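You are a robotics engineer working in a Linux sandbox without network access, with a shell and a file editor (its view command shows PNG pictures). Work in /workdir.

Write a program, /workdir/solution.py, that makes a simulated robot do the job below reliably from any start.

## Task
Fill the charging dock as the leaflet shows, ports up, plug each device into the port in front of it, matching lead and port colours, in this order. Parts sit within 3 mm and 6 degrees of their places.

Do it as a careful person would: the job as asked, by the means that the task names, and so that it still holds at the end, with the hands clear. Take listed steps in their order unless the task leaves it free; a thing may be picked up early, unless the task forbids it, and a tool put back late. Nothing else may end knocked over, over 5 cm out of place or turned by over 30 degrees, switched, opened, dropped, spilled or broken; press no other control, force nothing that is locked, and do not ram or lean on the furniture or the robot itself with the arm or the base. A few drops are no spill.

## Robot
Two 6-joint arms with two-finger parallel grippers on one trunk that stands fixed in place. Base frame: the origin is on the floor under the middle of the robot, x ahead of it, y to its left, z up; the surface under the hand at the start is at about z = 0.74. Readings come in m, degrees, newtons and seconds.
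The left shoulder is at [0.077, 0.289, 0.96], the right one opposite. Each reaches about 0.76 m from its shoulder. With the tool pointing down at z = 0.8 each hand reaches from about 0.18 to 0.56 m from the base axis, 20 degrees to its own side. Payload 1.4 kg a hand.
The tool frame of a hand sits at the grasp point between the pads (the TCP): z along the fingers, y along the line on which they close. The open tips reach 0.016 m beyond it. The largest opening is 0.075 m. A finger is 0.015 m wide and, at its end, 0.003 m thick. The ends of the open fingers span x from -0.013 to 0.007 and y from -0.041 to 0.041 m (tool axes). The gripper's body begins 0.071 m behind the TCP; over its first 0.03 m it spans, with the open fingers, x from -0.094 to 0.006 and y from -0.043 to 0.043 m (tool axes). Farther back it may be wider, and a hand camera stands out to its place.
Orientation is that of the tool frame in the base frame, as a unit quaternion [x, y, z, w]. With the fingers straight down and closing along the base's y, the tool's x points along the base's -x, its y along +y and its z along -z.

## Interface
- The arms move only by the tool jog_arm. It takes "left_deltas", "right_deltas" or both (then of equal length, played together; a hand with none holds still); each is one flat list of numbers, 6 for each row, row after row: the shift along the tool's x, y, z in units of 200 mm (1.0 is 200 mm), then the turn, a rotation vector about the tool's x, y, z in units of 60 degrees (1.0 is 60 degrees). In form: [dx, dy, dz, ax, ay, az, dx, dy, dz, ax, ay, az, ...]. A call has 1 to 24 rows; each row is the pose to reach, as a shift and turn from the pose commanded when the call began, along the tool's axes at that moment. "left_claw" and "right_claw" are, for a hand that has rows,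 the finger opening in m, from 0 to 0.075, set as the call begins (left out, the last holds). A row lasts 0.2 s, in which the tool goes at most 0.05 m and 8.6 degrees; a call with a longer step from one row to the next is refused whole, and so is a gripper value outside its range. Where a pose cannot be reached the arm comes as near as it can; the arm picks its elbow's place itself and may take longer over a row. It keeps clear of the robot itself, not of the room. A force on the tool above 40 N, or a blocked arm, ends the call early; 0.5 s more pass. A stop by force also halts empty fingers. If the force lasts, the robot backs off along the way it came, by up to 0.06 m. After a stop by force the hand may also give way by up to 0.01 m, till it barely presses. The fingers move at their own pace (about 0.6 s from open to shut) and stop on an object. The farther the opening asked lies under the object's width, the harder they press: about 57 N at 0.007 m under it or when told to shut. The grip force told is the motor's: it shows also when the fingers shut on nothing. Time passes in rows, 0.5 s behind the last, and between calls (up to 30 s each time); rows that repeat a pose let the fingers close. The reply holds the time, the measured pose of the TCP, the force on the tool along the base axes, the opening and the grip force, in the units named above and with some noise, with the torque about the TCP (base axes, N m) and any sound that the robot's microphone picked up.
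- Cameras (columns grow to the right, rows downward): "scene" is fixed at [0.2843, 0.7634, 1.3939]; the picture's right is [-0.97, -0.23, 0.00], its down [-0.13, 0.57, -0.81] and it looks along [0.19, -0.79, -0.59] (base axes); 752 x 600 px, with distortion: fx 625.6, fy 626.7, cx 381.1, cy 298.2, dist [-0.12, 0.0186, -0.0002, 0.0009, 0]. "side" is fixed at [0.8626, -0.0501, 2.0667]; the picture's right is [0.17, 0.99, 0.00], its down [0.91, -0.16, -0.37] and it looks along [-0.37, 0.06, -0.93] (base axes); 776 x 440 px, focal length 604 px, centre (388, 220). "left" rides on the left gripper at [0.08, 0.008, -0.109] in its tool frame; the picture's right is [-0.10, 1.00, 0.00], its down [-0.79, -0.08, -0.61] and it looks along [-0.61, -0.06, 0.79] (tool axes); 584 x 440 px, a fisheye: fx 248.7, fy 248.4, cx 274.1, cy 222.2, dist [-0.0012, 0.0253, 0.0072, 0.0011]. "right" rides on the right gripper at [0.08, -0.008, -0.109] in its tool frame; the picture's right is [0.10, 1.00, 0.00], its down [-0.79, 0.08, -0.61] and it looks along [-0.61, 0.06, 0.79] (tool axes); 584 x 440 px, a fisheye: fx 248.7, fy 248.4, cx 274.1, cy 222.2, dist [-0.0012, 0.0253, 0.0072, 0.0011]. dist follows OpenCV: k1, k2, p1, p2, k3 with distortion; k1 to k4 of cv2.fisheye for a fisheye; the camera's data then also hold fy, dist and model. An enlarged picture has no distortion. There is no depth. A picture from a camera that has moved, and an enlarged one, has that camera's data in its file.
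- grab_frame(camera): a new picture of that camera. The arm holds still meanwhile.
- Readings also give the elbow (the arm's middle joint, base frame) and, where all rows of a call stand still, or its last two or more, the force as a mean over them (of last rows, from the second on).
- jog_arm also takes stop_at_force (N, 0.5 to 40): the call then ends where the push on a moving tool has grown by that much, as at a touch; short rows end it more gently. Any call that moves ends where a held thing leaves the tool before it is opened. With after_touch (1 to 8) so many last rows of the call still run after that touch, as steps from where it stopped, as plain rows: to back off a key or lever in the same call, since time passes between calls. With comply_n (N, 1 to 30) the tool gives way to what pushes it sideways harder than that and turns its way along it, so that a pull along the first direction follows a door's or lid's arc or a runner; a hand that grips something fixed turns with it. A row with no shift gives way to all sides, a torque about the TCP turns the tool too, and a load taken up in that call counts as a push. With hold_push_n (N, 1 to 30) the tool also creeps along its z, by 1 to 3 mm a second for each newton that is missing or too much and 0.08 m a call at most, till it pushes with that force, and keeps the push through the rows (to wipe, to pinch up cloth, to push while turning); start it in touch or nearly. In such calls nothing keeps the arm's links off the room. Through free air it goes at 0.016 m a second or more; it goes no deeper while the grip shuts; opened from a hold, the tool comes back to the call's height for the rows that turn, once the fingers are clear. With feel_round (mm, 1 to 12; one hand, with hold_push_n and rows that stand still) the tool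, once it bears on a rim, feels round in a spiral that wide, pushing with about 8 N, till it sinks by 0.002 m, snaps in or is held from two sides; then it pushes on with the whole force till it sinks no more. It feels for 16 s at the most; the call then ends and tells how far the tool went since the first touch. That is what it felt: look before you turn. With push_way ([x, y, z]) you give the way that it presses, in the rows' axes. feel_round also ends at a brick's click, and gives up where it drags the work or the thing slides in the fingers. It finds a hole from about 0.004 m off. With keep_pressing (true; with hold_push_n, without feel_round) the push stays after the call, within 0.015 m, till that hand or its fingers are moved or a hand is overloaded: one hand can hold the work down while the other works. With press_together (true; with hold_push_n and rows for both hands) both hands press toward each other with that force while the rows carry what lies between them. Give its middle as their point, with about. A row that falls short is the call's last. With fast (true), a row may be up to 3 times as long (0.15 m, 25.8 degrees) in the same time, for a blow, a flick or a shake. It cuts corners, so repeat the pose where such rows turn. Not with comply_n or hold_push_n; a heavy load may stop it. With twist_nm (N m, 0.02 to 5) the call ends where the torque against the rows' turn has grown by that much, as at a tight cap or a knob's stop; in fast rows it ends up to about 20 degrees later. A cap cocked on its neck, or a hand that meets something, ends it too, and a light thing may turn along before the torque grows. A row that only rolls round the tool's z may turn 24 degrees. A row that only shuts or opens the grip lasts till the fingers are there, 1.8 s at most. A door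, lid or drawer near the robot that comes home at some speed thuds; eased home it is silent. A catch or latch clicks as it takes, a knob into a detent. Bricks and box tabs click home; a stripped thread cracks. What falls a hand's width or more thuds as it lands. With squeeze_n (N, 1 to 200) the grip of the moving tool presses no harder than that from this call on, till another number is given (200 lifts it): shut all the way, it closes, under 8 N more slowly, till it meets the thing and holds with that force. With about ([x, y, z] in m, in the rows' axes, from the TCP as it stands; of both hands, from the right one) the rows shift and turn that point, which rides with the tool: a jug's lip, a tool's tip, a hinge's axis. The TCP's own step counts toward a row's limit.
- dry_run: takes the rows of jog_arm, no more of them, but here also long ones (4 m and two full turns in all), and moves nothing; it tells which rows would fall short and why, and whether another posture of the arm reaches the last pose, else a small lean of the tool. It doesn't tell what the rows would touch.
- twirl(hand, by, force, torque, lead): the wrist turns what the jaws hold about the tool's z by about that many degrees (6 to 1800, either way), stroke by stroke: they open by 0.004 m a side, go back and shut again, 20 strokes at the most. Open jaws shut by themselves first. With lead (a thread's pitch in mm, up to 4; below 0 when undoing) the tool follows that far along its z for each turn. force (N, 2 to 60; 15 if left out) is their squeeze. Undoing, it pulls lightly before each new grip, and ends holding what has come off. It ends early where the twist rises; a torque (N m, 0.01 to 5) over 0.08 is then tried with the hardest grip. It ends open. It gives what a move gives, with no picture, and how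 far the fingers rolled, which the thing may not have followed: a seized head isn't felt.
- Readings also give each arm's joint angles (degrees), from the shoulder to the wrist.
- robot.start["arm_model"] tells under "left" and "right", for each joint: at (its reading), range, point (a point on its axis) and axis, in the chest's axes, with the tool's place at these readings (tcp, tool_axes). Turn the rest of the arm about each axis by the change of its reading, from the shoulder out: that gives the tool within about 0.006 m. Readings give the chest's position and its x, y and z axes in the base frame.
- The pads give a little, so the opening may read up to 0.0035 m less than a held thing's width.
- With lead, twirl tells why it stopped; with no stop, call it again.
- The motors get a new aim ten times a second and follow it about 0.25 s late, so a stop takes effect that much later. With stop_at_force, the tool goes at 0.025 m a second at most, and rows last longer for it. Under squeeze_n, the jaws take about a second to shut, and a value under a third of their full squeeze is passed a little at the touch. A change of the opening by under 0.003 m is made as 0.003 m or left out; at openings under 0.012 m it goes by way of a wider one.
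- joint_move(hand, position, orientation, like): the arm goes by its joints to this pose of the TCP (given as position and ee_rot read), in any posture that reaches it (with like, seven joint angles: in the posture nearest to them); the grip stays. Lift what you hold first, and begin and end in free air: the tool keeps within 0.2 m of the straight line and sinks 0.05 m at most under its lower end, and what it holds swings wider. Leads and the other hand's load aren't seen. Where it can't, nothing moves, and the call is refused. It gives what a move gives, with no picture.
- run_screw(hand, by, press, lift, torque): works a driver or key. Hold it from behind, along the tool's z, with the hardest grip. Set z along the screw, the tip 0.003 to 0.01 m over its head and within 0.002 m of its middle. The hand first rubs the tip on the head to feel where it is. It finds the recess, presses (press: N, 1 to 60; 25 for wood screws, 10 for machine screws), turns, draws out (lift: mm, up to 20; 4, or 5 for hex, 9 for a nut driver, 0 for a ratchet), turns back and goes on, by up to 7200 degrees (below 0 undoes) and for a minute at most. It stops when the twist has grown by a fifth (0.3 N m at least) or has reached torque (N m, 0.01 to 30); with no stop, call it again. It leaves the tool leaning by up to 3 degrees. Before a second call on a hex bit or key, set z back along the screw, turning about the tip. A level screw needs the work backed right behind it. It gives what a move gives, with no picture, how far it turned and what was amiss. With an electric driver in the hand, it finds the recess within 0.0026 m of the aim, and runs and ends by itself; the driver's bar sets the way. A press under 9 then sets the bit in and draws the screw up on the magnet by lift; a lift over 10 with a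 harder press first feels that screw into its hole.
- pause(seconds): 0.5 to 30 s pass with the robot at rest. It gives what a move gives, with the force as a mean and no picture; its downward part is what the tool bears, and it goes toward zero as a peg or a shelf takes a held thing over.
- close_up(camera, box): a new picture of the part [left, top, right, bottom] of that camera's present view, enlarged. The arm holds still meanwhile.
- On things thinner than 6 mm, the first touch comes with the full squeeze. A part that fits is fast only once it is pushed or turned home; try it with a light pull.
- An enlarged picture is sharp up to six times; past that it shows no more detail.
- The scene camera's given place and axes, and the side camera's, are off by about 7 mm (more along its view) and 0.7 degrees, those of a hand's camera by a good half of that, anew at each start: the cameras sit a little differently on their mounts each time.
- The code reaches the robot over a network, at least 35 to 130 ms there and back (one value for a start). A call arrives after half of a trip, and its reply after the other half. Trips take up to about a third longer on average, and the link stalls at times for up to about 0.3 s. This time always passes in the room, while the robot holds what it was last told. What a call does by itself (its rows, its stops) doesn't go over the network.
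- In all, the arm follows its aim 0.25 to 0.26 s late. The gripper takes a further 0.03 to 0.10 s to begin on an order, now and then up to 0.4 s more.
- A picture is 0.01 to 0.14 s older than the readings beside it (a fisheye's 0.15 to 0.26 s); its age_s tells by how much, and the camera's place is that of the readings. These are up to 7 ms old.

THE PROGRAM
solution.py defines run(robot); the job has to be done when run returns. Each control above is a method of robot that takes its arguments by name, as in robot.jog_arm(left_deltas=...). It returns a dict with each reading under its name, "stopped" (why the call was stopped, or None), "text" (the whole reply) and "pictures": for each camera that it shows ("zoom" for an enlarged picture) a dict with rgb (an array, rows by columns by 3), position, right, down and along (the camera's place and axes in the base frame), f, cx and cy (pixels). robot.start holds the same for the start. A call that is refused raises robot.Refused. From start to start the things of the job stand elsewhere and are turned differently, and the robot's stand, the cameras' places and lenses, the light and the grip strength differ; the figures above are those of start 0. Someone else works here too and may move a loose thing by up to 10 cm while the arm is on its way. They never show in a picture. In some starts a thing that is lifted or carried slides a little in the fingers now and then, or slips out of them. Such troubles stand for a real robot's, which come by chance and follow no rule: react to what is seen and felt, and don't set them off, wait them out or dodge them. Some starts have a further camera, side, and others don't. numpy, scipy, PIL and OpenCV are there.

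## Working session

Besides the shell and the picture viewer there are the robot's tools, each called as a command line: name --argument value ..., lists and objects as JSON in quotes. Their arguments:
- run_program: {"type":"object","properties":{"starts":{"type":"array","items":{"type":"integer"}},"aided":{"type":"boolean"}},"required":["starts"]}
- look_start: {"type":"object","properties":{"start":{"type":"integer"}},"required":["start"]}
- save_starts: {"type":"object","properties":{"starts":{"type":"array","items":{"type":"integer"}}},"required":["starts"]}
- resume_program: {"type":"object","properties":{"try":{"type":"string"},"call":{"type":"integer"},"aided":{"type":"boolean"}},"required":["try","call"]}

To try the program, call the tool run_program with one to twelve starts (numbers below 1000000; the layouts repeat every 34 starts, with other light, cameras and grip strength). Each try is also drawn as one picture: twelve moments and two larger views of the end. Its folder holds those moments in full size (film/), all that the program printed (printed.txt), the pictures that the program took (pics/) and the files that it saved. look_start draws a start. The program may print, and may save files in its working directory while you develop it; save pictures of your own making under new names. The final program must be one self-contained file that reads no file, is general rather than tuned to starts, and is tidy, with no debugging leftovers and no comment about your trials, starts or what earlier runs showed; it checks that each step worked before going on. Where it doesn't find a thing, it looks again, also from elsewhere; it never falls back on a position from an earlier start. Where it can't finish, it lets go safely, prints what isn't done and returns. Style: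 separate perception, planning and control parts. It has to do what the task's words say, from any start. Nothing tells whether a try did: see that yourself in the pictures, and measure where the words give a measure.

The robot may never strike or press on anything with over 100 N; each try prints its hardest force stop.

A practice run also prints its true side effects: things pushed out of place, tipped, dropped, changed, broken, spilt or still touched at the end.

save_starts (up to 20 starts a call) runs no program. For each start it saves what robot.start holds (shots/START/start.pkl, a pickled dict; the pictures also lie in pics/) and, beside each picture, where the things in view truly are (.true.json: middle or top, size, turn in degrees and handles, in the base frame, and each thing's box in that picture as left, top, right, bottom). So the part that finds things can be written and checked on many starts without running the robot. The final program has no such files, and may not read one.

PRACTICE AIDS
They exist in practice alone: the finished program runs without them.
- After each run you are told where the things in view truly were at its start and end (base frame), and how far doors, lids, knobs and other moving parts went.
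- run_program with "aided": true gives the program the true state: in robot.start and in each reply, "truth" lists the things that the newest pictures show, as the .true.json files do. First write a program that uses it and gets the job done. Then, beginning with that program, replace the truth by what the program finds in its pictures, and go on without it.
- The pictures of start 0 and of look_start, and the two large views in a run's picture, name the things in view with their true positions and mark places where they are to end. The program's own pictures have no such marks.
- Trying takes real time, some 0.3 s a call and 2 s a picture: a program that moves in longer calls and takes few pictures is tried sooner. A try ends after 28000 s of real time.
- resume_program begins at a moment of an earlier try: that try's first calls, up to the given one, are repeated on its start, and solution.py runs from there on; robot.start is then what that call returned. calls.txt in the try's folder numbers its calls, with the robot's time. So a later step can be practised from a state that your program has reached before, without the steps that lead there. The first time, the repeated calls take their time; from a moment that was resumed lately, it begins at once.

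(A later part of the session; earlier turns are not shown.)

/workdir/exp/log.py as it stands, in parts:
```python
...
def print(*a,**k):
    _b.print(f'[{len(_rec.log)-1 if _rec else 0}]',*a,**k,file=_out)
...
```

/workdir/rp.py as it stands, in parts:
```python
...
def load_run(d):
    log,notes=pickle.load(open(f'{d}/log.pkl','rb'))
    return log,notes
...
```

```bash
cd /workdir && ls && wc -l src/*.py exp/*.py && cat build.py && cat src/00_head.py src/10_parts.py src/12_solid.py
```

```text
an1.py
an2.py
an3.py
an4.py
an5.py
build.py
cal.pkl
cal2.pkl
cam.py
docks.pkl
exp
lib.py
mont.py
pics
rp.py
runs
shots
solution.py
src
start0
tr.py
   93 src/00_head.py
   23 src/10_parts.py
   42 src/12_solid.py
  216 src/20_view.py
   55 src/30_dock.py
   76 src/50_kin.py
   90 src/52_calib.py
   38 exp/e1.py
   50 exp/e2.py
   50 exp/e2m.py
   32 exp/log.py
  765 total
import glob,sys
src=''.join(open(f).read() for f in sorted(glob.glob('/workdir/src/*.py')))
open('/workdir/lib.py','w').write(src.rstrip('\n')+'\n')
extra=''.join('\n\n'+open(f).read() for f in sys.argv[1:])
open('/workdir/solution.py','w').write(src.rstrip('\n')+'\n'+extra)
"""Fill the charging dock as its leaflet shows and plug every device in."""
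from dataclasses import dataclass, field
import itertools

import cv2
import numpy as np
from scipy import ndimage
from scipy.optimize import least_squares
from scipy.spatial import ConvexHull
from scipy.spatial.transform import Rotation

MM = 0.001
TABLE_Z = 0.74
X, Y, Z = np.eye(3)


# ======================================================================
# Geometry
# ======================================================================

def unit(v):
    v = np.asarray(v, float)
    return v / np.maximum(np.linalg.norm(v, axis=-1, keepdims=True), 1e-12)


def spin(vector):
    """Rotation matrix of a rotation vector in radians."""
    return cv2.Rodrigues(np.asarray(vector, float))[0]


def turn(axis, degrees):
    return spin(np.asarray(axis, float) * np.radians(degrees))


def rotvec(rotation):
    return Rotation.from_matrix(rotation).as_rotvec()


def pose(position=(0, 0, 0), rotation=None):
    frame = np.eye(4)
    frame[:3, 3] = position
    if rotation is not None:
        frame[:3, :3] = rotation
    return frame


def inverse(frame):
    rotation = frame[:3, :3].T
    return pose(-rotation @ frame[:3, 3], rotation)


def apply(frame, points):
    return np.asarray(points, float) @ frame[:3, :3].T + frame[:3, 3]


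def shifted(frame, shift):
    """The frame moved along the axes that it is given in."""
    return pose(frame[:3, 3] + shift, frame[:3, :3])


def nudged(frame, step):
    """The frame shifted and turned about its own axes by a 6-vector."""
    return frame @ pose(step[:3], spin(step[3:]))


def gap(frame, other):
    """The 6-vector that nudges one frame onto the other."""
    relative = inverse(frame) @ other
    return np.r_[relative[:3, 3], rotvec(relative[:3, :3])]


def apart(frame, other):
    """Distance in metres and angle in degrees between two frames."""
    step = gap(frame, other)
    return np.linalg.norm(step[:3]), np.degrees(np.linalg.norm(step[3:]))


def flat_pose(x, y, z, yaw):
    return pose((x, y, z), turn(Z, yaw))


def yaw_of(frame):
    return np.degrees(np.arctan2(frame[1, 0], frame[0, 0]))


def wrap(degrees, period=360.0):
    return (degrees + period / 2) % period - period / 2


def spreads(shift_mm, turn_degrees):
    """Standard deviations of a 6-vector."""
    return np.r_[np.broadcast_to(shift_mm, 3) * MM, np.radians(np.broadcast_to(turn_degrees, 3))]


# ======================================================================
# The parts, by their own measures
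# ======================================================================
# Dock frame: origin in the middle of the top face, x from the ports to the pockets,
# y toward the red port, z up.

DOCK_SIZE = np.array([140, 260, 36]) * MM
ROW_X = 27 * MM
PORT_X = -43 * MM
SLOT_Y = np.array([112, 56, 0, -56, -112]) * MM
BAY_Y = np.array([84, 28, -28, -84]) * MM
SLOT_SIZE = np.array([56.7, 5.7]) * MM
POCKET_SIZES = np.array([[60.2, 11.3], [59.2, 27.2], [47.2, 18.2], [41.2, 33.2]]) * MM
COLOURS = ("red", "white", "blue", "yellow")

# Colours as multiples of the table's red, green and blue.
TINT = {
    "table": (1.0, 1.0, 1.0), "dock": (0.43, 0.47, 0.58), "hole": (0.15, 0.16, 0.2),
    "red": (1.05, 0.38, 0.36), "white": (1.2, 1.25, 1.4),
    "blue": (0.3, 0.62, 1.25), "yellow": (1.15, 1.0, 0.38),
}


class Solid:
    """A convex body, given by the planes of its faces."""

    def __init__(self, normals, offsets):
        self.normals, self.offsets = normals, offsets

    @staticmethod
    def box(frame, size):
        normals = np.vstack([np.eye(3), -np.eye(3)])
        return Solid(normals, np.tile(np.asarray(size) / 2, 2)).placed(frame)

    @staticmethod
    def hull(points):
        planes = np.unique(ConvexHull(points).equations.round(6), axis=0)
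        return Solid(planes[:, :3], -planes[:, 3])

    def placed(self, frame):
        normals = self.normals @ frame[:3, :3].T
        return Solid(normals, self.offsets + normals @ frame[:3, 3])

    def distance(self, points):
        """About how far points lie outside; below zero inside."""
        heights = points @ self.normals.T - self.offsets
        return np.maximum(heights.max(-1), np.minimum(np.linalg.norm(np.maximum(heights, 0), axis=-1), 1.5 * heights.max(-1)))

    def hides(self, eye, points, margin=0.0):
        """Whether the body, grown by a margin, lies between the eye and each point."""
        height = self.normals @ eye - self.offsets - margin
        rate = (points - eye) @ self.normals.T
        crossing = -height / np.where(np.abs(rate) < 1e-12, 1e-12, rate)
        enter = np.where(rate < 0, crossing, 0).max(-1)
        leave = np.where(rate >= 0, crossing, 1).min(-1)
        return np.maximum(enter, 0) < np.minimum(leave, 1)


def in_sight(eye, points, solids, margin=MM):
    seen = np.ones(points.shape[:-1], bool)
    for solid in solids:
        seen &= ~solid.hides(eye, points, margin)
    return seen
```

```bash
cd /workdir && cat src/20_view.py src/30_dock.py
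```

```text
# ======================================================================
# Perception: pictures and edge fitting
# ======================================================================

class View:
    """A picture with its lens, and the camera's pose in the base frame."""

    def __init__(self, picture, frame=None):
        self.rgb = picture["rgb"]
        self.height, self.width = self.rgb.shape[:2]
        self.focal = np.array([picture["f"], picture.get("fy", picture["f"])], float)
        self.centre = np.array([picture["cx"], picture["cy"]], float)
        self.lens = picture.get("model")
        self.dist = np.array(picture.get("dist", []), float)
        axes = np.array([picture["right"], picture["down"], picture["along"]], float).T
        self.told = pose(picture["position"], Rotation.from_matrix(axes).as_matrix())
        self.frame = self.told if frame is None else frame
        self.image = cv2.GaussianBlur(self.rgb.astype(np.float32), (0, 0), 0.7)

    def pixels(self, points):
        """Pixels of points that are given in the camera's own axes."""
        points = np.asarray(points, float)
        side, depth = points[..., :2], points[..., 2:]
        if self.lens == "fisheye":
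            radius = np.maximum(np.linalg.norm(side, axis=-1, keepdims=True), 1e-9)
            angle = np.arctan2(radius, depth)
            flat = side / radius * angle * np.polyval(np.r_[self.dist[::-1], 1], angle ** 2)
            return np.where(angle < 1.13, flat * self.focal + self.centre, -1e4)
        flat = side / np.maximum(depth, 1e-4)
        if self.lens:
            k1, k2, p1, p2, k3 = self.dist
            x, y = flat[..., 0], flat[..., 1]
            r2 = np.minimum(x * x + y * y, 1.5)
            gain = 1 + r2 * (k1 + r2 * (k2 + r2 * k3))
            flat = np.stack([x * gain + 2 * p1 * x * y + p2 * (r2 + 2 * x * x),
                             y * gain + p1 * (r2 + 2 * y * y) + 2 * p2 * x * y], -1)
        return np.clip(flat * self.focal + self.centre, -1e4, 1e4)

    def project(self, points):
        return self.pixels(apply(inverse(self.frame), points))

    def rays(self, pixels):
        """Unit directions, in the base frame, of the lines of sight through pixels."""
        pixels = np.asarray(pixels, float).reshape(-1, 1, 2)
        matrix = np.array([[self.focal[0], 0, self.centre[0]], [0, self.focal[1], self.centre[1]], [0, 0, 1]])
        if self.lens == "fisheye":
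            flat = cv2.fisheye.undistortPoints(pixels, matrix, self.dist)
        else:
            flat = cv2.undistortPoints(pixels, matrix, self.dist if self.lens else None)
        flat = flat.reshape(-1, 2)
        return unit(np.c_[flat, np.ones(len(flat))]) @ self.frame[:3, :3].T

    def on_level(self, pixels, z):
        rays, eye = self.rays(pixels), self.frame[:3, 3]
        return eye + rays * ((z - eye[2]) / np.minimum(rays[:, 2], -1e-3))[:, None]

    def shows(self, pixels, margin=2):
        u, v = pixels[..., 0], pixels[..., 1]
        return (u >= margin) & (v >= margin) & (u < self.width - 1 - margin) & (v < self.height - 1 - margin)

    def sample(self, pixels, layer=None):
        """Values of the picture, or of a layer of the same size, between pixels."""
        layer = self.image if layer is None else layer
        flat = pixels.reshape(-1, 2).astype(np.float32)
        padded = np.resize(flat, (-(-len(flat) // 1024), 1024, 2))
        values = cv2.remap(layer, padded[..., 0], padded[..., 1], cv2.INTER_LINEAR)
        values = values.reshape((-1,) + layer.shape[2:])[:len(flat)]
        return values.reshape(pixels.shape[:-1] + layer.shape[2:])

    def table_colour(self):
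        """The commonest light colour among the pixels that look at the work area."""
        pixels = self.project(level_grid((0.2, 0.7), (-0.55, 0.5), TABLE_Z, 0.006))
        colours = self.sample(pixels[self.shows(pixels)])
        if len(colours) < 30:
            colours = self.image[::6, ::6].reshape(-1, 3)
        light = colours[colours[:, 1] > 0.6 * np.percentile(colours[:, 1], 90)]
        return np.maximum(np.median(light, axis=0), 1.0)


def level_grid(xs, ys, z, step):
    x, y = np.meshgrid(np.arange(*xs, step), np.arange(*ys, step), indexing="ij")
    return np.stack([x, y, np.full_like(x, z)], -1)


@dataclass
class Edges:
    """Points on edges, each with the edge's direction and a direction across it.

    `contrast` is the change of colour to expect when crossing that way; zero if unknown.
    """
    points: np.ndarray
    along: np.ndarray
    across: np.ndarray
    contrast: np.ndarray

    @staticmethod
    def line(start, end, across, contrast=(0, 0, 0), step=2 * MM):
        start, end = np.asarray(start, float), np.asarray(end, float)
        count = max(2, int(np.linalg.norm(end - start) / step))
        points = start + (np.arange(count)[:, None] + 0.5) / count * (end - start)
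        return Edges(points, *(np.tile(unit(v), (count, 1)) for v in (end - start, across, contrast)))

    @staticmethod
    def rectangle(centre, size, inside, outside, corner=MM, step=2 * MM):
        """The outline of a level rectangle, short of its corners."""
        contrast = np.subtract(TINT[outside], TINT[inside])
        sides = []
        for (out, run), sign in itertools.product(((0, 1), (1, 0)), (-1, 1)):
            middle = np.asarray(centre, float) + sign * size[out] / 2 * np.eye(3)[out]
            half = (size[run] / 2 - corner) * np.eye(3)[run]
            sides.append(Edges.line(middle - half, middle + half, sign * np.eye(3)[out], contrast, step))
        return Edges.join(sides)

    @staticmethod
    def join(parts):
        return Edges(*(np.concatenate([getattr(part, name) for part in parts])
                       for name in ("points", "along", "across", "contrast")))

    def __getitem__(self, chosen):
        return Edges(self.points[chosen], self.along[chosen], self.across[chosen], self.contrast[chosen])

    def __len__(self):
        return len(self.points)


@dataclass
class Matches:
    """Where the edges of a model were found in one view."""
    view: View
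    points: np.ndarray
    pixels: np.ndarray
    normals: np.ndarray
    weights: np.ndarray
    sought: int

    def errors(self, frame):
        return np.sum((self.view.project(apply(frame, self.points)) - self.pixels) * self.normals, -1)


def match_edges(view, edges, frame, reach, faintest=2.0):
    """Looks across each edge of a model, up to `reach` metres either way, for a colour step."""
    to_camera = inverse(view.frame) @ frame
    points = apply(to_camera, edges.points)
    pixels = view.pixels(points)
    tangents = unit(view.pixels(apply(to_camera, edges.points + 0.2 * MM * edges.along)) - pixels)
    normals = tangents[:, ::-1] * [1, -1]
    outward = np.sum((view.pixels(apply(to_camera, edges.points + 0.2 * MM * edges.across)) - pixels) * normals, -1)
    normals = normals * np.where(outward < 0, -1, 1)[:, None]
    shown = view.shows(pixels, 4) & (points[:, 2] > 0.02)
    if not shown.any():
        return Matches(view, edges.points[shown], pixels[shown], normals[shown], np.zeros(0), 0)
    edges, pixels, tangents, normals = edges[shown], pixels[shown], tangents[shown], normals[shown]
    span = float(np.clip(reach * view.focal[0] / np.median(np.linalg.norm(points[shown], axis=1)), 2.0, 70))
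    offsets = np.arange(-np.ceil(span) - 1.5, np.ceil(span) + 1.6, 0.5)
    spots = pixels[:, None] + offsets[:, None] * normals[:, None]
    profile = sum(view.sample(spots + k * tangents[:, None]) for k in (-1.5, 0, 1.5)) / 3
    slope = profile[:, 2:] - profile[:, :-2]
    known = np.any(edges.contrast != 0, axis=1)
    strength = np.where(known[:, None], np.einsum("nkc,nc->nk", slope, edges.contrast),
                        np.linalg.norm(slope, axis=-1))
    strength = strength * (view.shows(spots[:, 2:], 2) & view.shows(spots[:, :-2], 2))
    before, middle, after = strength[:, :-2], strength[:, 1:-1], strength[:, 2:]
    offsets = offsets[2:-2]
    peaks = (middle >= before) & (middle > after) & (middle > faintest)
    merit = peaks * np.sqrt(np.maximum(middle, 0)) * np.exp(-0.5 * (offsets / (0.8 * span)) ** 2)
    rows, best = np.arange(len(merit)), merit.argmax(1)
    found = merit[rows, best] > 0
    before, middle, after = before[rows, best], middle[rows, best], after[rows, best]
    offset = offsets[best] + 0.25 * (before - after) / np.minimum(before - 2 * middle + after, -1e-6)
    weights = np.clip(middle / 8.0, 0.2, 1.0)
    return Matches(view, edges.points[found], (pixels + offset[:, None] * normals)[found],
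                   normals[found], weights[found], len(found))


@dataclass
class Fit:
    """A fitted pose, the information on its nudges, and how well the edges bear it out."""
    frame: np.ndarray
    information: np.ndarray
    support: float
    count: int

    def spread(self):
        """Largest standard deviation of the position, in metres."""
        covariance = np.linalg.inv(self.information + 1e-3 * np.eye(6))
        return float(np.sqrt(np.linalg.eigvalsh(covariance[:3, :3])[-1]))


def fit_pose(views, model, guess, prior, reaches, start=None, edge_noise=1.5):
    """Moves a model from its guessed pose onto the edges of the views.

    `model(view, frame)` gives the edges to expect, `prior` the standard deviations of the
    guess along its own axes, `reaches` the search width of each round in metres.
    """
    frame = guess if start is None else start
    steps = np.diag([1e-5] * 3 + [1e-4] * 3)
    stiffness = np.diag(1 / np.asarray(prior) ** 2)
    for reach in reaches:
        found = [match_edges(view, model(view, frame), frame, reach) for view in views]
        weights = np.concatenate([m.weights for m in found])
        if len(weights) < 8:
            return Fit(frame, np.zeros((6, 6)), 0.0, 0)
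        widths = np.concatenate([np.full(len(m.weights), reach * m.view.focal[0] / np.linalg.norm(
            m.view.frame[:3, 3] - frame[:3, 3])) for m in found])
        for share in (0.6, 0.35, 0.2, 0.12):
            errors = np.concatenate([m.errors(frame) for m in found])
            slopes = np.stack([(np.concatenate([m.errors(nudged(frame, s)) for m in found]) - errors) / s.sum()
                               for s in steps], 1)
            trust = weights / (1 + (errors / np.maximum(share * widths, 0.7)) ** 2) ** 2 / edge_noise ** 2
            information = slopes.T @ (slopes * trust[:, None])
            pull = stiffness @ gap(frame, guess) - slopes.T @ (trust * errors)
            frame = nudged(frame, np.linalg.solve(information + stiffness, pull))
    close = np.abs(np.concatenate([m.errors(frame) for m in found])) < np.maximum(0.15 * widths, 1.0)
    return Fit(frame, information, close.sum() / sum(m.sought for m in found), int(close.sum()))


# ======================================================================
# Perception: the dock
# ======================================================================

def dock_edges():
    parts = [Edges.rectangle((0, 0, 0), DOCK_SIZE, "dock", "table", 2 * MM, 5 * MM)]
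    for y in SLOT_Y:
        parts.append(Edges.rectangle((ROW_X, y, 0), SLOT_SIZE, "hole", "dock", MM, 4 * MM))
    for y, size, colour in zip(BAY_Y, POCKET_SIZES, COLOURS):
        parts.append(Edges.rectangle((ROW_X, y, 0), size, "hole", "dock", MM, 4 * MM))
        parts.append(Edges.rectangle((PORT_X, y, 0), (30 * MM, 36 * MM), colour, "dock", 5.5 * MM))
        parts.append(Edges.rectangle((PORT_X, y, 0), (20 * MM, 26 * MM), "dock", colour, 1.5 * MM))
    return Edges.join(parts)


DOCK_EDGES = dock_edges()


def likeness(ratios, name, tolerance=0.22):
    """How much colours, as multiples of the table's, resemble a tint whatever their shading."""
    logs = np.log(np.maximum(ratios, 0.03)) - np.log(TINT[name])
    shade = logs.mean(-1)
    hue = np.sum((logs - shade[..., None]) ** 2, -1)
    return np.exp(-0.5 * (hue / tolerance ** 2 + (shade / 0.45) ** 2))


def search_dock(view):
    """Slides the pattern of the port rings over a level view; gives a score and a pose."""
    step, top = 2 * MM, TABLE_Z + DOCK_SIZE[2]
    grid = level_grid((0.15, 0.85), (-0.55, 0.4), top, step)
    pixels = view.project(grid)
    ratios = view.sample(pixels) / view.table_colour()
    shown = view.shows(pixels)
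    layers = {name: likeness(ratios, name, 0.35) * shown for name in ("red", "blue", "yellow")}
    layers["white"] = np.clip(ratios.min(-1) - 0.4, 0, 0.6) * shown
    layers["dock"] = likeness(ratios, "dock") * shown
    ring = np.array([(x, y) for x in (-12.5, 12.5) for y in (-12, -4, 4, 12)]
                    + [(x, y) for x in (-6, 6) for y in (-15.5, 15.5)]) * MM
    around = np.array([(-21, 0), (21, 0), (0, -27), (0, 27), (-6, -7), (6, 7)]) * MM
    size = np.array(grid.shape[:2]) - 160

    def mean_at(name, spots, yaw):
        cells = np.rint(spots @ turn(Z, yaw)[:2, :2].T / step).astype(int) + 80
        return sum(layers[name][i:i + size[0], j:j + size[1]] for i, j in cells) / len(cells)

    best = (0.0, None)
    for yaw in np.arange(-45, 46, 3.0):
        score = sum(np.sqrt(mean_at(name, ring + (PORT_X, y), yaw) * mean_at("dock", around + (PORT_X, y), yaw))
                    * (0.4 if name == "white" else 1.0) for name, y in zip(COLOURS, BAY_Y))
        i, j = np.unravel_index(score.argmax(), score.shape)
        if score[i, j] > best[0]:
            best = (float(score[i, j]), flat_pose(*grid[i + 80, j + 80], yaw))
    return best
```

```bash
cd /workdir && cat src/50_kin.py src/52_calib.py exp/log.py exp/e2.py exp/e2m.py rp.py tr.py
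```

```text
# ======================================================================
# Planning: the arm's kinematics
# ======================================================================

JOINTS = [0, 1, 3, 4, 5, 6]
DOWN = np.diag([-1.0, 1.0, -1.0])


def hand_rotation(yaw=0.0, tilt=0.0):
    """Fingers down and camera toward the robot, then tilted fingers-forward, then yawed."""
    return turn(Z, yaw) @ turn(Y, -tilt) @ DOWN


class Chain:
    """Forward and inverse kinematics of one arm. Angles are in degrees."""

    def __init__(self, model, chest):
        self.home = np.array(model["at"])[JOINTS]
        self.limits = np.array(model["range"])[JOINTS]
        self.points = apply(chest, np.array(model["point"])[JOINTS])
        self.axes = unit(np.array(model["axis"])[JOINTS] @ chest[:3, :3].T)
        self.tool = chest @ pose(model["tcp"], Rotation.from_matrix(np.array(model["tool_axes"]).T).as_matrix())
        self.side = np.sign(self.points[0, 1])
        base, shoulder, elbow, wrist, knuckle, flange = self.points
        crossing = flange + self.axes[5] * np.dot(knuckle - flange, self.axes[5])
        self.crossing = apply(inverse(self.tool), crossing)
        self.root = np.r_[base[:2], shoulder[2]]
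        self.lengths = np.linalg.norm([shoulder - self.root, elbow - shoulder, wrist - elbow, crossing - wrist], axis=1)
        self.zero = np.zeros(6)
        self.zero = self.home - self.solve(self.tool)[0]

    def links(self, angles):
        """Points and axes of the joints, and the pose of the tool."""
        frame, points, axes = np.eye(4), [], []
        for point, axis, change in zip(self.points, self.axes, angles - self.home):
            points.append(apply(frame, point))
            axes.append(frame[:3, :3] @ axis)
            rotation = turn(axis, change)
            frame = frame @ pose(point - rotation @ point, rotation)
        return np.array(points), np.array(axes), frame @ self.tool

    def forward(self, angles):
        return self.links(angles)[2]

    def solve(self, tool):
        """Joint angles for a tool pose, and how many metres are left before the arm is stretched."""
        offset, upper, lower, drop = self.lengths
        crossing = apply(tool, self.crossing) - self.root
        bearing = np.arctan2(crossing[1], crossing[0])
        out = np.array([np.cos(bearing), np.sin(bearing), 0.0])
        sideways = np.array([-out[1], out[0], 0.0])
        tool_x, tool_y, tool_z = tool[:3, :3].T
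        pitch = np.arctan2(tool_z @ out, tool_z[2]) % (2 * np.pi)
        swing = np.arcsin(np.clip(tool_z @ sideways, -1, 1))
        hinge = np.cos(pitch) * out - np.sin(pitch) * Z
        roll = np.arctan2(hinge @ tool_y, hinge @ tool_x)
        far = crossing @ out - offset - drop * np.sin(pitch)
        high = crossing[2] - drop * np.cos(pitch)
        span = np.hypot(far, high)
        bend = np.arccos(np.clip((span ** 2 - upper ** 2 - lower ** 2) / (2 * upper * lower), -1, 1))
        lean = np.arctan2(far, high) - np.arctan2(lower * np.sin(bend), upper + lower * np.cos(bend))
        mirror = -self.side
        angles = [mirror * bearing, lean, bend, pitch - lean - bend, -mirror * swing, -mirror * roll]
        return np.degrees(angles) + self.zero, upper + lower - span

    def slack(self, tool):
        """Room to the nearest limit: degrees of a joint, or millimetres of stretch."""
        angles, spare = self.solve(tool)
        return min(np.min(angles - self.limits[:, 0]), np.min(self.limits[:, 1] - angles), spare / MM)


def chains_of(start):
    chest = pose(start["chest position"], np.array(start["chest axes"], float).T)
    return {hand: Chain(start["arm_model"][hand], chest) for hand in ("left", "right")}


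def adjoint(frame):
    """Carries a 6-vector from a frame's own axes to the axes that the frame is given in."""
    rotation = frame[:3, :3]
    return np.block([[rotation, np.cross(frame[:3, 3], rotation.T).T], [np.zeros((3, 3)), rotation]])


class Calibration:
    """Learns, from sightings of the dock, where a hand truly is for a given reading.

    It estimates the seat of the camera, the seat of the arm, and each joint's zero and sag.
    """

    PRIOR = np.r_[spreads(4, 0.45), spreads(8, [1.0, 1.2, 0.5]), np.radians([0.8, 0.8, 1.2, 2, 2, 2.5]),
                  np.radians([1e-3, 0.1, 0.2, 0.4, 0.8, 0.5])]
    WOBBLE = spreads(0.45, 0.1)

    def __init__(self, chain, nominal_mount):
        self.chain, self.nominal_mount = chain, nominal_mount
        self.values = np.zeros(len(self.PRIOR))
        self.covariance = np.diag(self.PRIOR ** 2)
        self.sightings, self.seats = [], []

    @property
    def mount(self):
        """The camera's pose in the tool frame."""
        return nudged(self.nominal_mount, self.values[:6])

    def posture(self, reading):
        """The joint angles behind a reading, and the torques that the arm's weight puts on them."""
        angles = self.chain.solve(reading)[0]
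        points, axes, tool = self.chain.links(angles)
        masses = [(points[1:3].mean(0), 1.0), (points[2:4].mean(0), 0.9), (points[4], 0.45),
                  (apply(tool, (-0.044, 0, -0.16)), 0.4), (apply(tool, (-0.04, 0, -0.1)), 0.6)]
        torques = [sum(-9.81 * mass * ((place - points[j])[1] * axes[j][0] - (place - points[j])[0] * axes[j][1])
                       for place, mass in masses[max(j - 1, 0):]) for j in range(6)]
        return angles, np.array(torques), inverse(tool) @ reading

    def bent(self, posture):
        angles, torques, remainder = posture
        root = pose(self.chain.root)
        seat = nudged(root, self.values[6:12]) @ inverse(root)
        points, axes, tool = self.chain.links(angles + np.degrees(self.values[12:18] + self.values[18:] * torques))
        return apply(seat, points), axes @ seat[:3, :3].T, seat @ tool @ remainder

    def true_tool(self, reading):
        return self.bent(self.posture(reading))[2]

    def reading_for(self, tool):
        reading = tool
        for _ in range(3):
            reading = reading @ inverse(self.true_tool(reading)) @ tool
        return reading

    def camera_and_slopes(self, posture):
        points, axes, tool = self.bent(posture)
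        camera = tool @ self.mount
        joints = np.vstack([np.cross(axes, camera[:3, 3] - points) @ camera[:3, :3], axes @ camera[:3, :3]])
        joints = np.hstack([joints[:6], joints[6:]]).T
        return camera, np.hstack([np.eye(6), adjoint(inverse(camera) @ pose(self.chain.root)), joints, joints * posture[1]])

    def add_sighting(self, reading, camera, dock, information):
        """Takes in a camera pose that was measured against the dock."""
        carry = adjoint(inverse(camera) @ dock)
        noise = carry @ np.linalg.inv(information + np.diag(spreads(100, 30) ** -2)) @ carry.T
        self.sightings.append((self.posture(reading), camera, np.linalg.inv(noise + np.diag(self.WOBBLE ** 2))))
        self.refit(3 if len(self.sightings) < 8 else 1)

    def add_seat(self, mount, information):
        """Takes in a camera seat that was measured against the fingers."""
        self.seats.append((mount, information))
        self.refit(2)

    def refit(self, rounds):
        for _ in range(rounds):
            normal = np.diag(self.PRIOR ** -2.0)
            pull = -normal @ self.values
            for mount, information in self.seats:
                normal[:6, :6] += information
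                pull[:6] += information @ gap(self.mount, mount)
            for posture, measured, information in self.sightings:
                camera, slopes = self.camera_and_slopes(posture)
                error = gap(camera, measured)
                expected = np.linalg.inv(information) + slopes @ self.covariance @ slopes.T
                trust = 1 / (1 + (error @ np.linalg.solve(expected, error) / 40) ** 2)
                normal += trust * slopes.T @ information @ slopes
                pull += trust * slopes.T @ information @ error
            self.values = self.values + np.linalg.solve(normal, pull)
        self.covariance = np.linalg.inv(normal)

import pickle as _pk, builtins as _b, io as _io, traceback as _tb
class _Rec:
    def __init__(s, robot):
        s._r=robot; s.start=robot.start; s.Refused=robot.Refused; s.log=[('start',{},s._strip(robot.start))]
    def _strip(s,r):
        d={k:v for k,v in r.items() if k!='pictures'}
        d['pictures']={k:{a:b for a,b in v.items() if a!='rgb'} for k,v in r.get('pictures',{}).items()}
        return d
    def __getattr__(s,name):
        f=getattr(s._r,name)
        def call(**kw):
            try: r=f(**kw)
            except s.Refused as e:
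                s.log.append((name,kw,{'refused':str(e)})); raise
            s.log.append((name,kw,s._strip(r))); return r
        return call
_run=run
_out=_io.StringIO()
_rec=None
def print(*a,**k):
    _b.print(f'[{len(_rec.log)-1 if _rec else 0}]',*a,**k,file=_out)
NOTES=[]
def run(robot):
    global _rec
    _rec=_Rec(robot)
    try: _run(_rec)
    except Exception:
        _tb.print_exc(file=_out)
    finally:
        _pk.dump((_rec.log,NOTES),open('log.pkl','wb'))
        open('out.txt','w').write(_out.getvalue())
        _b.print(_out.getvalue()[-300:])
class Arm0:
    def __init__(s,robot,hand,chain):
        s.r,s.h,s.c=robot,hand,chain; s.take(robot.start); s.cmd=s.read
        s.fv=View(robot.start['pictures'][hand]); s.m0=inverse(chain.tool)@s.fv.told; s.K=Calibration(chain,s.m0)
    def take(s,r):
        s.read=pose(r[s.h+'_position'],Rotation.from_quat(r[s.h+'_ee_rot']).as_matrix()); s.last=r
    def play(s,path,**kw):
        for i in range(0,len(path),24):
            rows=[gap(s.cmd,F)/np.r_[[.2]*3,[np.radians(60)]*3] for F in path[i:i+24]]
            s.take(s.r.jog_arm(**{s.h+'_deltas':[float(x) for x in np.ravel(rows)]},**kw)); s.cmd=path[i:i+24][-1]
    def go(s,F,**kw):
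        a,b=s.c.solve(s.cmd)[0],s.c.solve(F)[0]
        for n in range(1,100):
            P=[s.cmd]+[s.c.forward(a+(b-a)*k/n) for k in range(1,n)]+[F]
            d=np.array([apart(p,q) for p,q in zip(P,P[1:])])
            if d[:,0].max()<.045 and d[:,1].max()<8: break
        s.play(P[1:]+[F,F],**kw)
    def got(s,F,**kw): s.go(s.K.reading_for(F),**kw)
    def zoom(s,pts,m=8):
        s.fv.frame=s.K.true_tool(s.read)@s.K.mount; px=s.fv.project(pts); px=px[px[:,0]>-1000]
        box=np.clip(np.r_[px.min(0)-m,px.max(0)+m],0,[583,439,583,439])
        v=View(s.r.close_up(camera=s.h,box=[int(x) for x in box])['pictures']['zoom'])
        v.reading=v.told@inverse(s.m0); v.frame=s.K.true_tool(v.reading)@s.K.mount; return v
    def sight(s,dock):
        v=s.zoom(apply(dock,[(x,y,0) for x in(-.06,.05) for y in (-.11,.11)]),15)
        F=search_dock(v)[1] if len(s.K.sightings)<5 else dock
        f=fit_pose([v],lambda v,fr:DOCK_EDGES,F,spreads(30,8),[6*MM,4*MM,3*MM,2*MM,1.2*MM,1*MM])
        if f.support>.55: s.K.add_sighting(v.reading,dock@inverse(f.frame)@v.frame,dock,f.information)
def fixed_zoom(robot,cam,pts):
    v=View(robot.start['pictures'][cam]); px=v.project(pts); box=np.clip(np.r_[px.min(0),px.max(0)],0,[v.width-1,v.height-1]*2)
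    if box[2]-box[0]>20 and box[3]-box[1]>20: robot.close_up(camera=cam,box=[int(x) for x in box])
CUBE=np.array(list(itertools.product((-.5,.5),repeat=3)))
U=np.r_[[1000]*3,[57.3]*3]
def calib(robot,A,dock,N=12):
    rng=np.random.default_rng(1)
    park={h:pose((0.2,a.c.side*0.5,1.02),hand_rotation(0,0)) for h,a in A.items()}
    for h in A: A[h].go(shifted(A[h].cmd,(0,0,0.03))); A[h].go(park[h])
    for h,a in A.items():
        n=0
        while n<N:
            F=pose((rng.uniform(.3,.58),dock[1,3]+a.c.side*rng.uniform(-.12,.3),rng.uniform(.93,1.0)),hand_rotation(rng.uniform(-90,90) if n%2 else rng.uniform(-25,25),rng.uniform(-15,50)))
            if a.c.slack(F)<8: continue
            qa,qb=a.c.solve(a.cmd)[0],a.c.solve(F)[0]
            if min(a.c.forward(qa+(qb-qa)*t)[2,3] for t in np.linspace(0,1,9))<.92: continue
            a.fv.frame=F@a.m0
            px=a.fv.project(apply(dock,[(x,y,0) for x in(-.06,.05) for y in (-.11,.11)]))
            if px[:,0].min()<70 or px[:,0].max()>480 or px[:,1].min()<20 or px[:,1].max()>250: continue
            a.go(F); n+=1; a.sight(dock)
        a.go(shifted(a.cmd,(-0.03,0,0.02))); a.go(park[h])
    return park
def run(robot):
    np.set_printoptions(linewidth=200,suppress=True,precision=2)
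    C=chains_of(robot.start); rng=np.random.default_rng(2)
    v=View(robot.start['pictures']['side']); dock=search_dock(v)[1]
    dock=flat_pose(0.475 if dock[0,3]<.5 else .525,round(dock[1,3]*20)/20,0.776,0)
    A={h:Arm0(robot,h,C[h]) for h in C}
    park=calib(robot,A,dock,16)
    T=robot.start['truth']
    for h,a in A.items():
        a.got(pose((0.25,a.c.side*0.58,0.93),hand_rotation(a.c.side*20,-8)))
        for w in (0.075,0.03):
            a.play([a.cmd]*4,**{h+'_claw':w})
            v=a.zoom(apply(a.K.true_tool(a.read),[(.007,y,z) for y in(-w/2-.012,w/2+.012) for z in (.02,-.04)]))
            NOTES.append(('finger',h,len(_rec.log)-1,a.last[h+'_width'],a.K.mount,v.frame))
        a.play([a.cmd]*4,**{h+'_claw':0.075})
        a.go(park[h])
    a=A['left']
    for t in T:
        if t['name'] in('small phone','big battery pack','slim battery pack','pocket speaker'):
            p=np.array(t['centre'])
            for dy in (-.05,.05):
                F=pose((min(p[0]-.03,.5),max(p[1]+dy,-.0),0.94),hand_rotation(0,10))
                if a.c.slack(F)<5: continue
                a.got(F); v=a.zoom(p+CUBE*[.09,.09,.14]); NOTES.append(('thing',t,len(_rec.log)-1,v.frame))
    p=np.mean([t['centre'] for t in T if t['name']=='dock divider'],0)
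    for d in [(-.05,0,.17),(0,.08,.17),(0.02,-.1,.17)]:
        a.got(pose(p+d,hand_rotation(0,10))); v=a.zoom(p+CUBE*[.1,.26,.07]); NOTES.append(('rack',T,len(_rec.log)-1,v.frame))
    a.go(park['left'])
    a=A['right']
    F=pose(dock[:3,3]+(0,-.05,.16),hand_rotation(0,20)); a.got(F)
    for cam in('scene','side'): fixed_zoom(robot,cam,apply(F,CUBE*[.26,.2,.34]+(-.03,0,-.13)))
    NOTES.append(('hand',len(_rec.log)-2,a.K.true_tool(a.read)))
    F=a.cmd
    for k in range(4):
        a.take(robot.pause(seconds=0.5)); print('still',gap(F,a.read)*U)
    for mode in ('plain','dither2','dither1','circle'):
        E=[]
        for k in range(8):
            G=shifted(F,rng.uniform(-4,4,3)*MM)
            if mode=='plain': P=[G,G]
            elif mode=='circle': P=[shifted(G,r*MM*np.array([np.cos(i*1.57),np.sin(i*1.57),np.cos(i*1.57+.8)])) for i,r in enumerate(np.linspace(2.5,0,9))]
            else: P=[shifted(G,np.array([1,1,1])*r*MM*(2 if mode=='dither2' else 1)) for r in (1.5,-1.2,.9,-.6,.3,0)]
            a.play(P); E.append(gap(G,a.read)*U)
        print(mode,'mean',np.mean(E,0),'sd',np.std(E,0))
    F=pose(dock[:3,3]+(-.015,-.056,.026),hand_rotation(0,0)); a.got(shifted(F,(0,0,.05)),right_claw=0.0); a.got(F); F=a.cmd
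    for k in list(range(4,22,2))+[14,8,0]:
        a.play([shifted(F,(0,0,-k*MM))]*2); print('press',k,gap(F,a.read)*U,a.last['right_ft_force'],a.last['stopped'],(a.K.true_tool(a.read)[2,3]-dock[2,3])*1000)
    a.play([shifted(F,(0,0,-k*MM)) for k in range(2,22,2)],stop_at_force=6); print(a.last['text'])
    a.cmd=a.read; a.play([shifted(a.cmd,(0,0,.03))]*2); print(gap(a.cmd,a.read)*U)
    NOTES.append(('cal',{h:a.K.values for h,a in A.items()},dock))
import pickle,glob,json,numpy as np
from PIL import Image
def load_run(d):
    log,notes=pickle.load(open(f'{d}/log.pkl','rb'))
    return log,notes
def pic(d,i,log,cam=None):
    P=log[i][2]['pictures']; cam=cam or list(P)[0]
    p=dict(P[cam]); p['rgb']=np.array(Image.open(picfile(d,i,log,cam)).convert('RGB')); return p
_F={}
def picfile(d,i,log,cam=None):
    if i==0: return f'{d}/pics/000_{cam}.png'
    if d not in _F:
        fs=sorted((f for f in glob.glob(f'{d}/pics/*.png') if not f.split('/')[-1].startswith('000_')),key=lambda f:int(f.split('/')[-1].split('_')[0]))
        ks=[k for k,l in enumerate(log) if k and l[2].get('pictures')]
        _F[d]=dict(zip(ks[::-1],fs[::-1]))
    return _F[d][i]
def draw(v,pts,col=(0,255,0),im=None,r=0,k=1):
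    import cv2
    if im is None: im=cv2.resize(v.rgb,None,fx=k,fy=k,interpolation=cv2.INTER_CUBIC) if k!=1 else v.rgb.copy()
    for u in (v.project(pts)+.5)*k-.5:
        if abs(u).max()<5000: cv2.circle(im,tuple(int(round(x*8)) for x in u),int(r*8)+6,col,-1,cv2.LINE_AA,3)
    return im
def tile(ims,out,cols=3,w=None):
    import cv2
    if w: ims=[cv2.resize(i,(w,int(i.shape[0]*w/i.shape[1])),interpolation=cv2.INTER_AREA) for i in ims]
    h=max(i.shape[0] for i in ims); w=max(i.shape[1] for i in ims)
    W=np.zeros((h*((len(ims)+cols-1)//cols),w*cols,3),np.uint8)
    for k,i in enumerate(ims): W[k//cols*h:k//cols*h+i.shape[0],k%cols*w:k%cols*w+i.shape[1]]=i
    Image.fromarray(W).save(out)
import json,glob,pickle,numpy as np
def truth(s):
    T={}
    for f in sorted(glob.glob(f'shots/{s}/pics/*.true.json')):
        for t in json.load(open(f))['things']:
            k=t['name']
            if k=='dock divider': k+=str(t['centre'])
            T.setdefault(k,t)
    return T
def start(s): return pickle.load(open(f'shots/{s}/start.pkl','rb'))
```

View /workdir/start0/pics/000_scene.png

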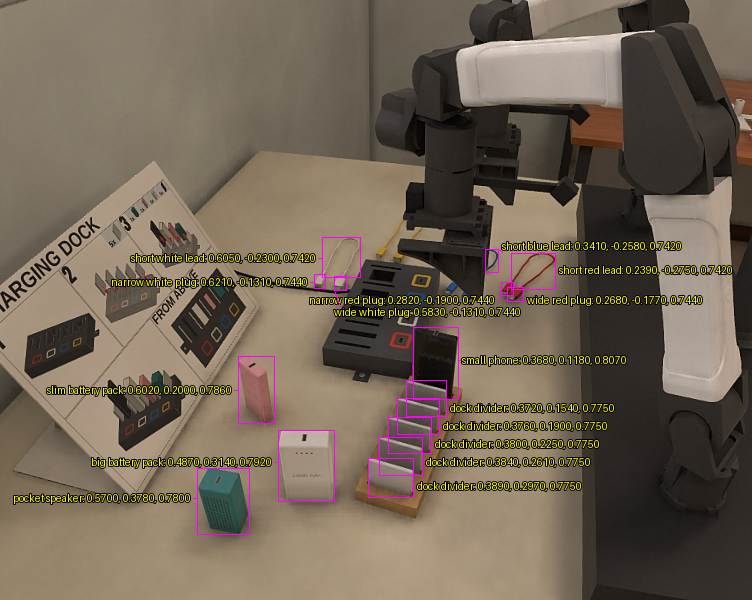

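```bash
cd /workdir && ls runs runs/007_start2 runs/007_start2/pics | head -120; cat > /tmp/a.py <<'E'
import sys; sys.path.insert(0,'/workdir')
from rp import *
from lib import *
for s in (2,9):
    log,notes=load_run(f'runs/007_start{s}')
    for i,(n,kw,r) in enumerate(log):
        t=r.get('text','')
        if r.get('stopped') or 'short' in t or 'near' in t:
            print(s,i,n,r.get('stopped'),t[:300].replace('\n',' | '))
E
python3 /tmp/a.py
```

```text
runs:
003_start23
004_start7
005_start7
006_start0
006_start1
006_start21
006_start4
007_start0
007_start16
007_start2
007_start25
007_start33
007_start9

runs/007_start2:
calls.txt
film
film.png
log.pkl
out.txt
pics
printed.txt
solution.py

runs/007_start2/pics:
000_left.json
000_left.png
000_right.json
000_right.png
000_scene.json
000_scene.png
000_side.json
000_side.png
007_zoom.json
007_zoom.png
010_zoom.json
010_zoom.png
012_zoom.json
012_zoom.png
015_zoom.json
015_zoom.png
017_zoom.json
017_zoom.png
020_zoom.json
020_zoom.png
022_zoom.json
022_zoom.png
024_zoom.json
024_zoom.png
027_zoom.json
027_zoom.png
029_zoom.json
029_zoom.png
031_zoom.json
031_zoom.png
034_zoom.json
034_zoom.png
036_zoom.json
036_zoom.png
039_zoom.json
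039_zoom.png
041_zoom.json
041_zoom.png
043_zoom.json
043_zoom.png
049_zoom.json
049_zoom.png
051_zoom.json
051_zoom.png
053_zoom.json
053_zoom.png
056_zoom.json
056_zoom.png
058_zoom.json
058_zoom.png
060_zoom.json
060_zoom.png
063_zoom.json
063_zoom.png
065_zoom.json
065_zoom.png
067_zoom.json
067_zoom.png
070_zoom.json
070_zoom.png
072_zoom.json
072_zoom.png
075_zoom.json
075_zoom.png
077_zoom.json
077_zoom.png
080_zoom.json
080_zoom.png
082_zoom.json
082_zoom.png
084_zoom.json
084_zoom.png
091_zoom.json
091_zoom.png
093_zoom.json
093_zoom.png
099_zoom.json
099_zoom.png
101_zoom.json
101_zoom.png
106_zoom.json
106_zoom.png
109_zoom.json
109_zoom.png
111_zoom.json
111_zoom.png
113_zoom.json
113_zoom.png
115_zoom.json
115_zoom.png
118_zoom.json
118_zoom.png
120_zoom.json
120_zoom.png
2 3 jog_arm None t: 5.3 | left_position: [0.199, 0.4983, 1.0199] | left_ee_rot: [0.001, 1.0, 0.002, -0.002] | left_ft_force: [1.6, 2.3, 1.0] | left_moment: [0.08, 0.02, -0.02] | left_width: 0.0749 | left_finger_force: 0.0 | left_joint angles: [-47.2, 0.0, 0.0, 95.5, 84.5, 90.2, -47.2] | left_elbow: [0.0741, 0.315, 1.2241] | right_pos
2 161 jog_arm stopped in row 3 (right hand): the force on the tool changed by as much as was asked; the commanded pose now lies on the row's line, as far along as the tool got t: 220.4 | left_position: [0.2002, 0.5002, 1.0204] | left_ee_rot: [0.0, 1.0, 0.002, -0.001] | left_ft_force: [-0.2, 0.5, 0.8] | left_moment: [0.0, 0.03, 0.02] | left_width: 0.0749 | left_finger_force: 0.1 | left_joint angles: [-47.3, 0.5, 0.0, 94.9, 84.5, 90.2, -47.3] | left_elbow: [0.075, 0.3161, 1.2241] | right_pos
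9 3 jog_arm None t: 3.6 | left_position: [0.1997, 0.5004, 1.0186] | left_ee_rot: [-0.002, 1.0, 0.002, 0.001] | left_ft_force: [2.0, 2.1, 1.4] | left_moment: [0.01, 0.02, 0.01] | left_width: 0.075 | left_finger_force: 0.0 | left_joint angles: [-47.5, 0.3, 0.0, 95.5, 84.0, 90.0, -47.4] | left_elbow: [0.074, 0.3159, 1.224] | right_posit
9 148 jog_arm stopped in row 4 (right hand): the force on the tool passed its limit at 40 N (the readings are from after the stop); the commanded pose is now the measured one t: 198.5 | left_position: [0.2008, 0.5016, 1.0195] | left_ee_rot: [-0.002, 1.0, 0.003, 0.0] | left_ft_force: [0.6, -0.1, 0.2] | left_mean force: [2.0, 3.0, 1.0] | left_moment: [0.03, 0.0, -0.03] | left_width: 0.075 | left_finger_force: 0.1 | left_joint angles: [-47.4, 0.7, 0.0, 94.9, 84.2, 90.2, -47.2] | left_elbow: 
9 161 jog_arm stopped in row 3 (right hand): the force on the tool changed by as much as was asked; the commanded pose now lies on the row's line, as far along as the tool got t: 210.9 | left_position: [0.2008, 0.5016, 1.0195] | left_ee_rot: [-0.002, 1.0, 0.003, 0.0] | left_ft_force: [-0.2, -0.3, 0.2] | left_moment: [0.02, 0.04, 0.02] | left_width: 0.075 | left_finger_force: 0.0 | left_joint angles: [-47.4, 0.7, 0.0, 94.9, 84.2, 90.2, -47.2] | left_elbow: [0.076, 0.3169, 1.2241] | right_po
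```

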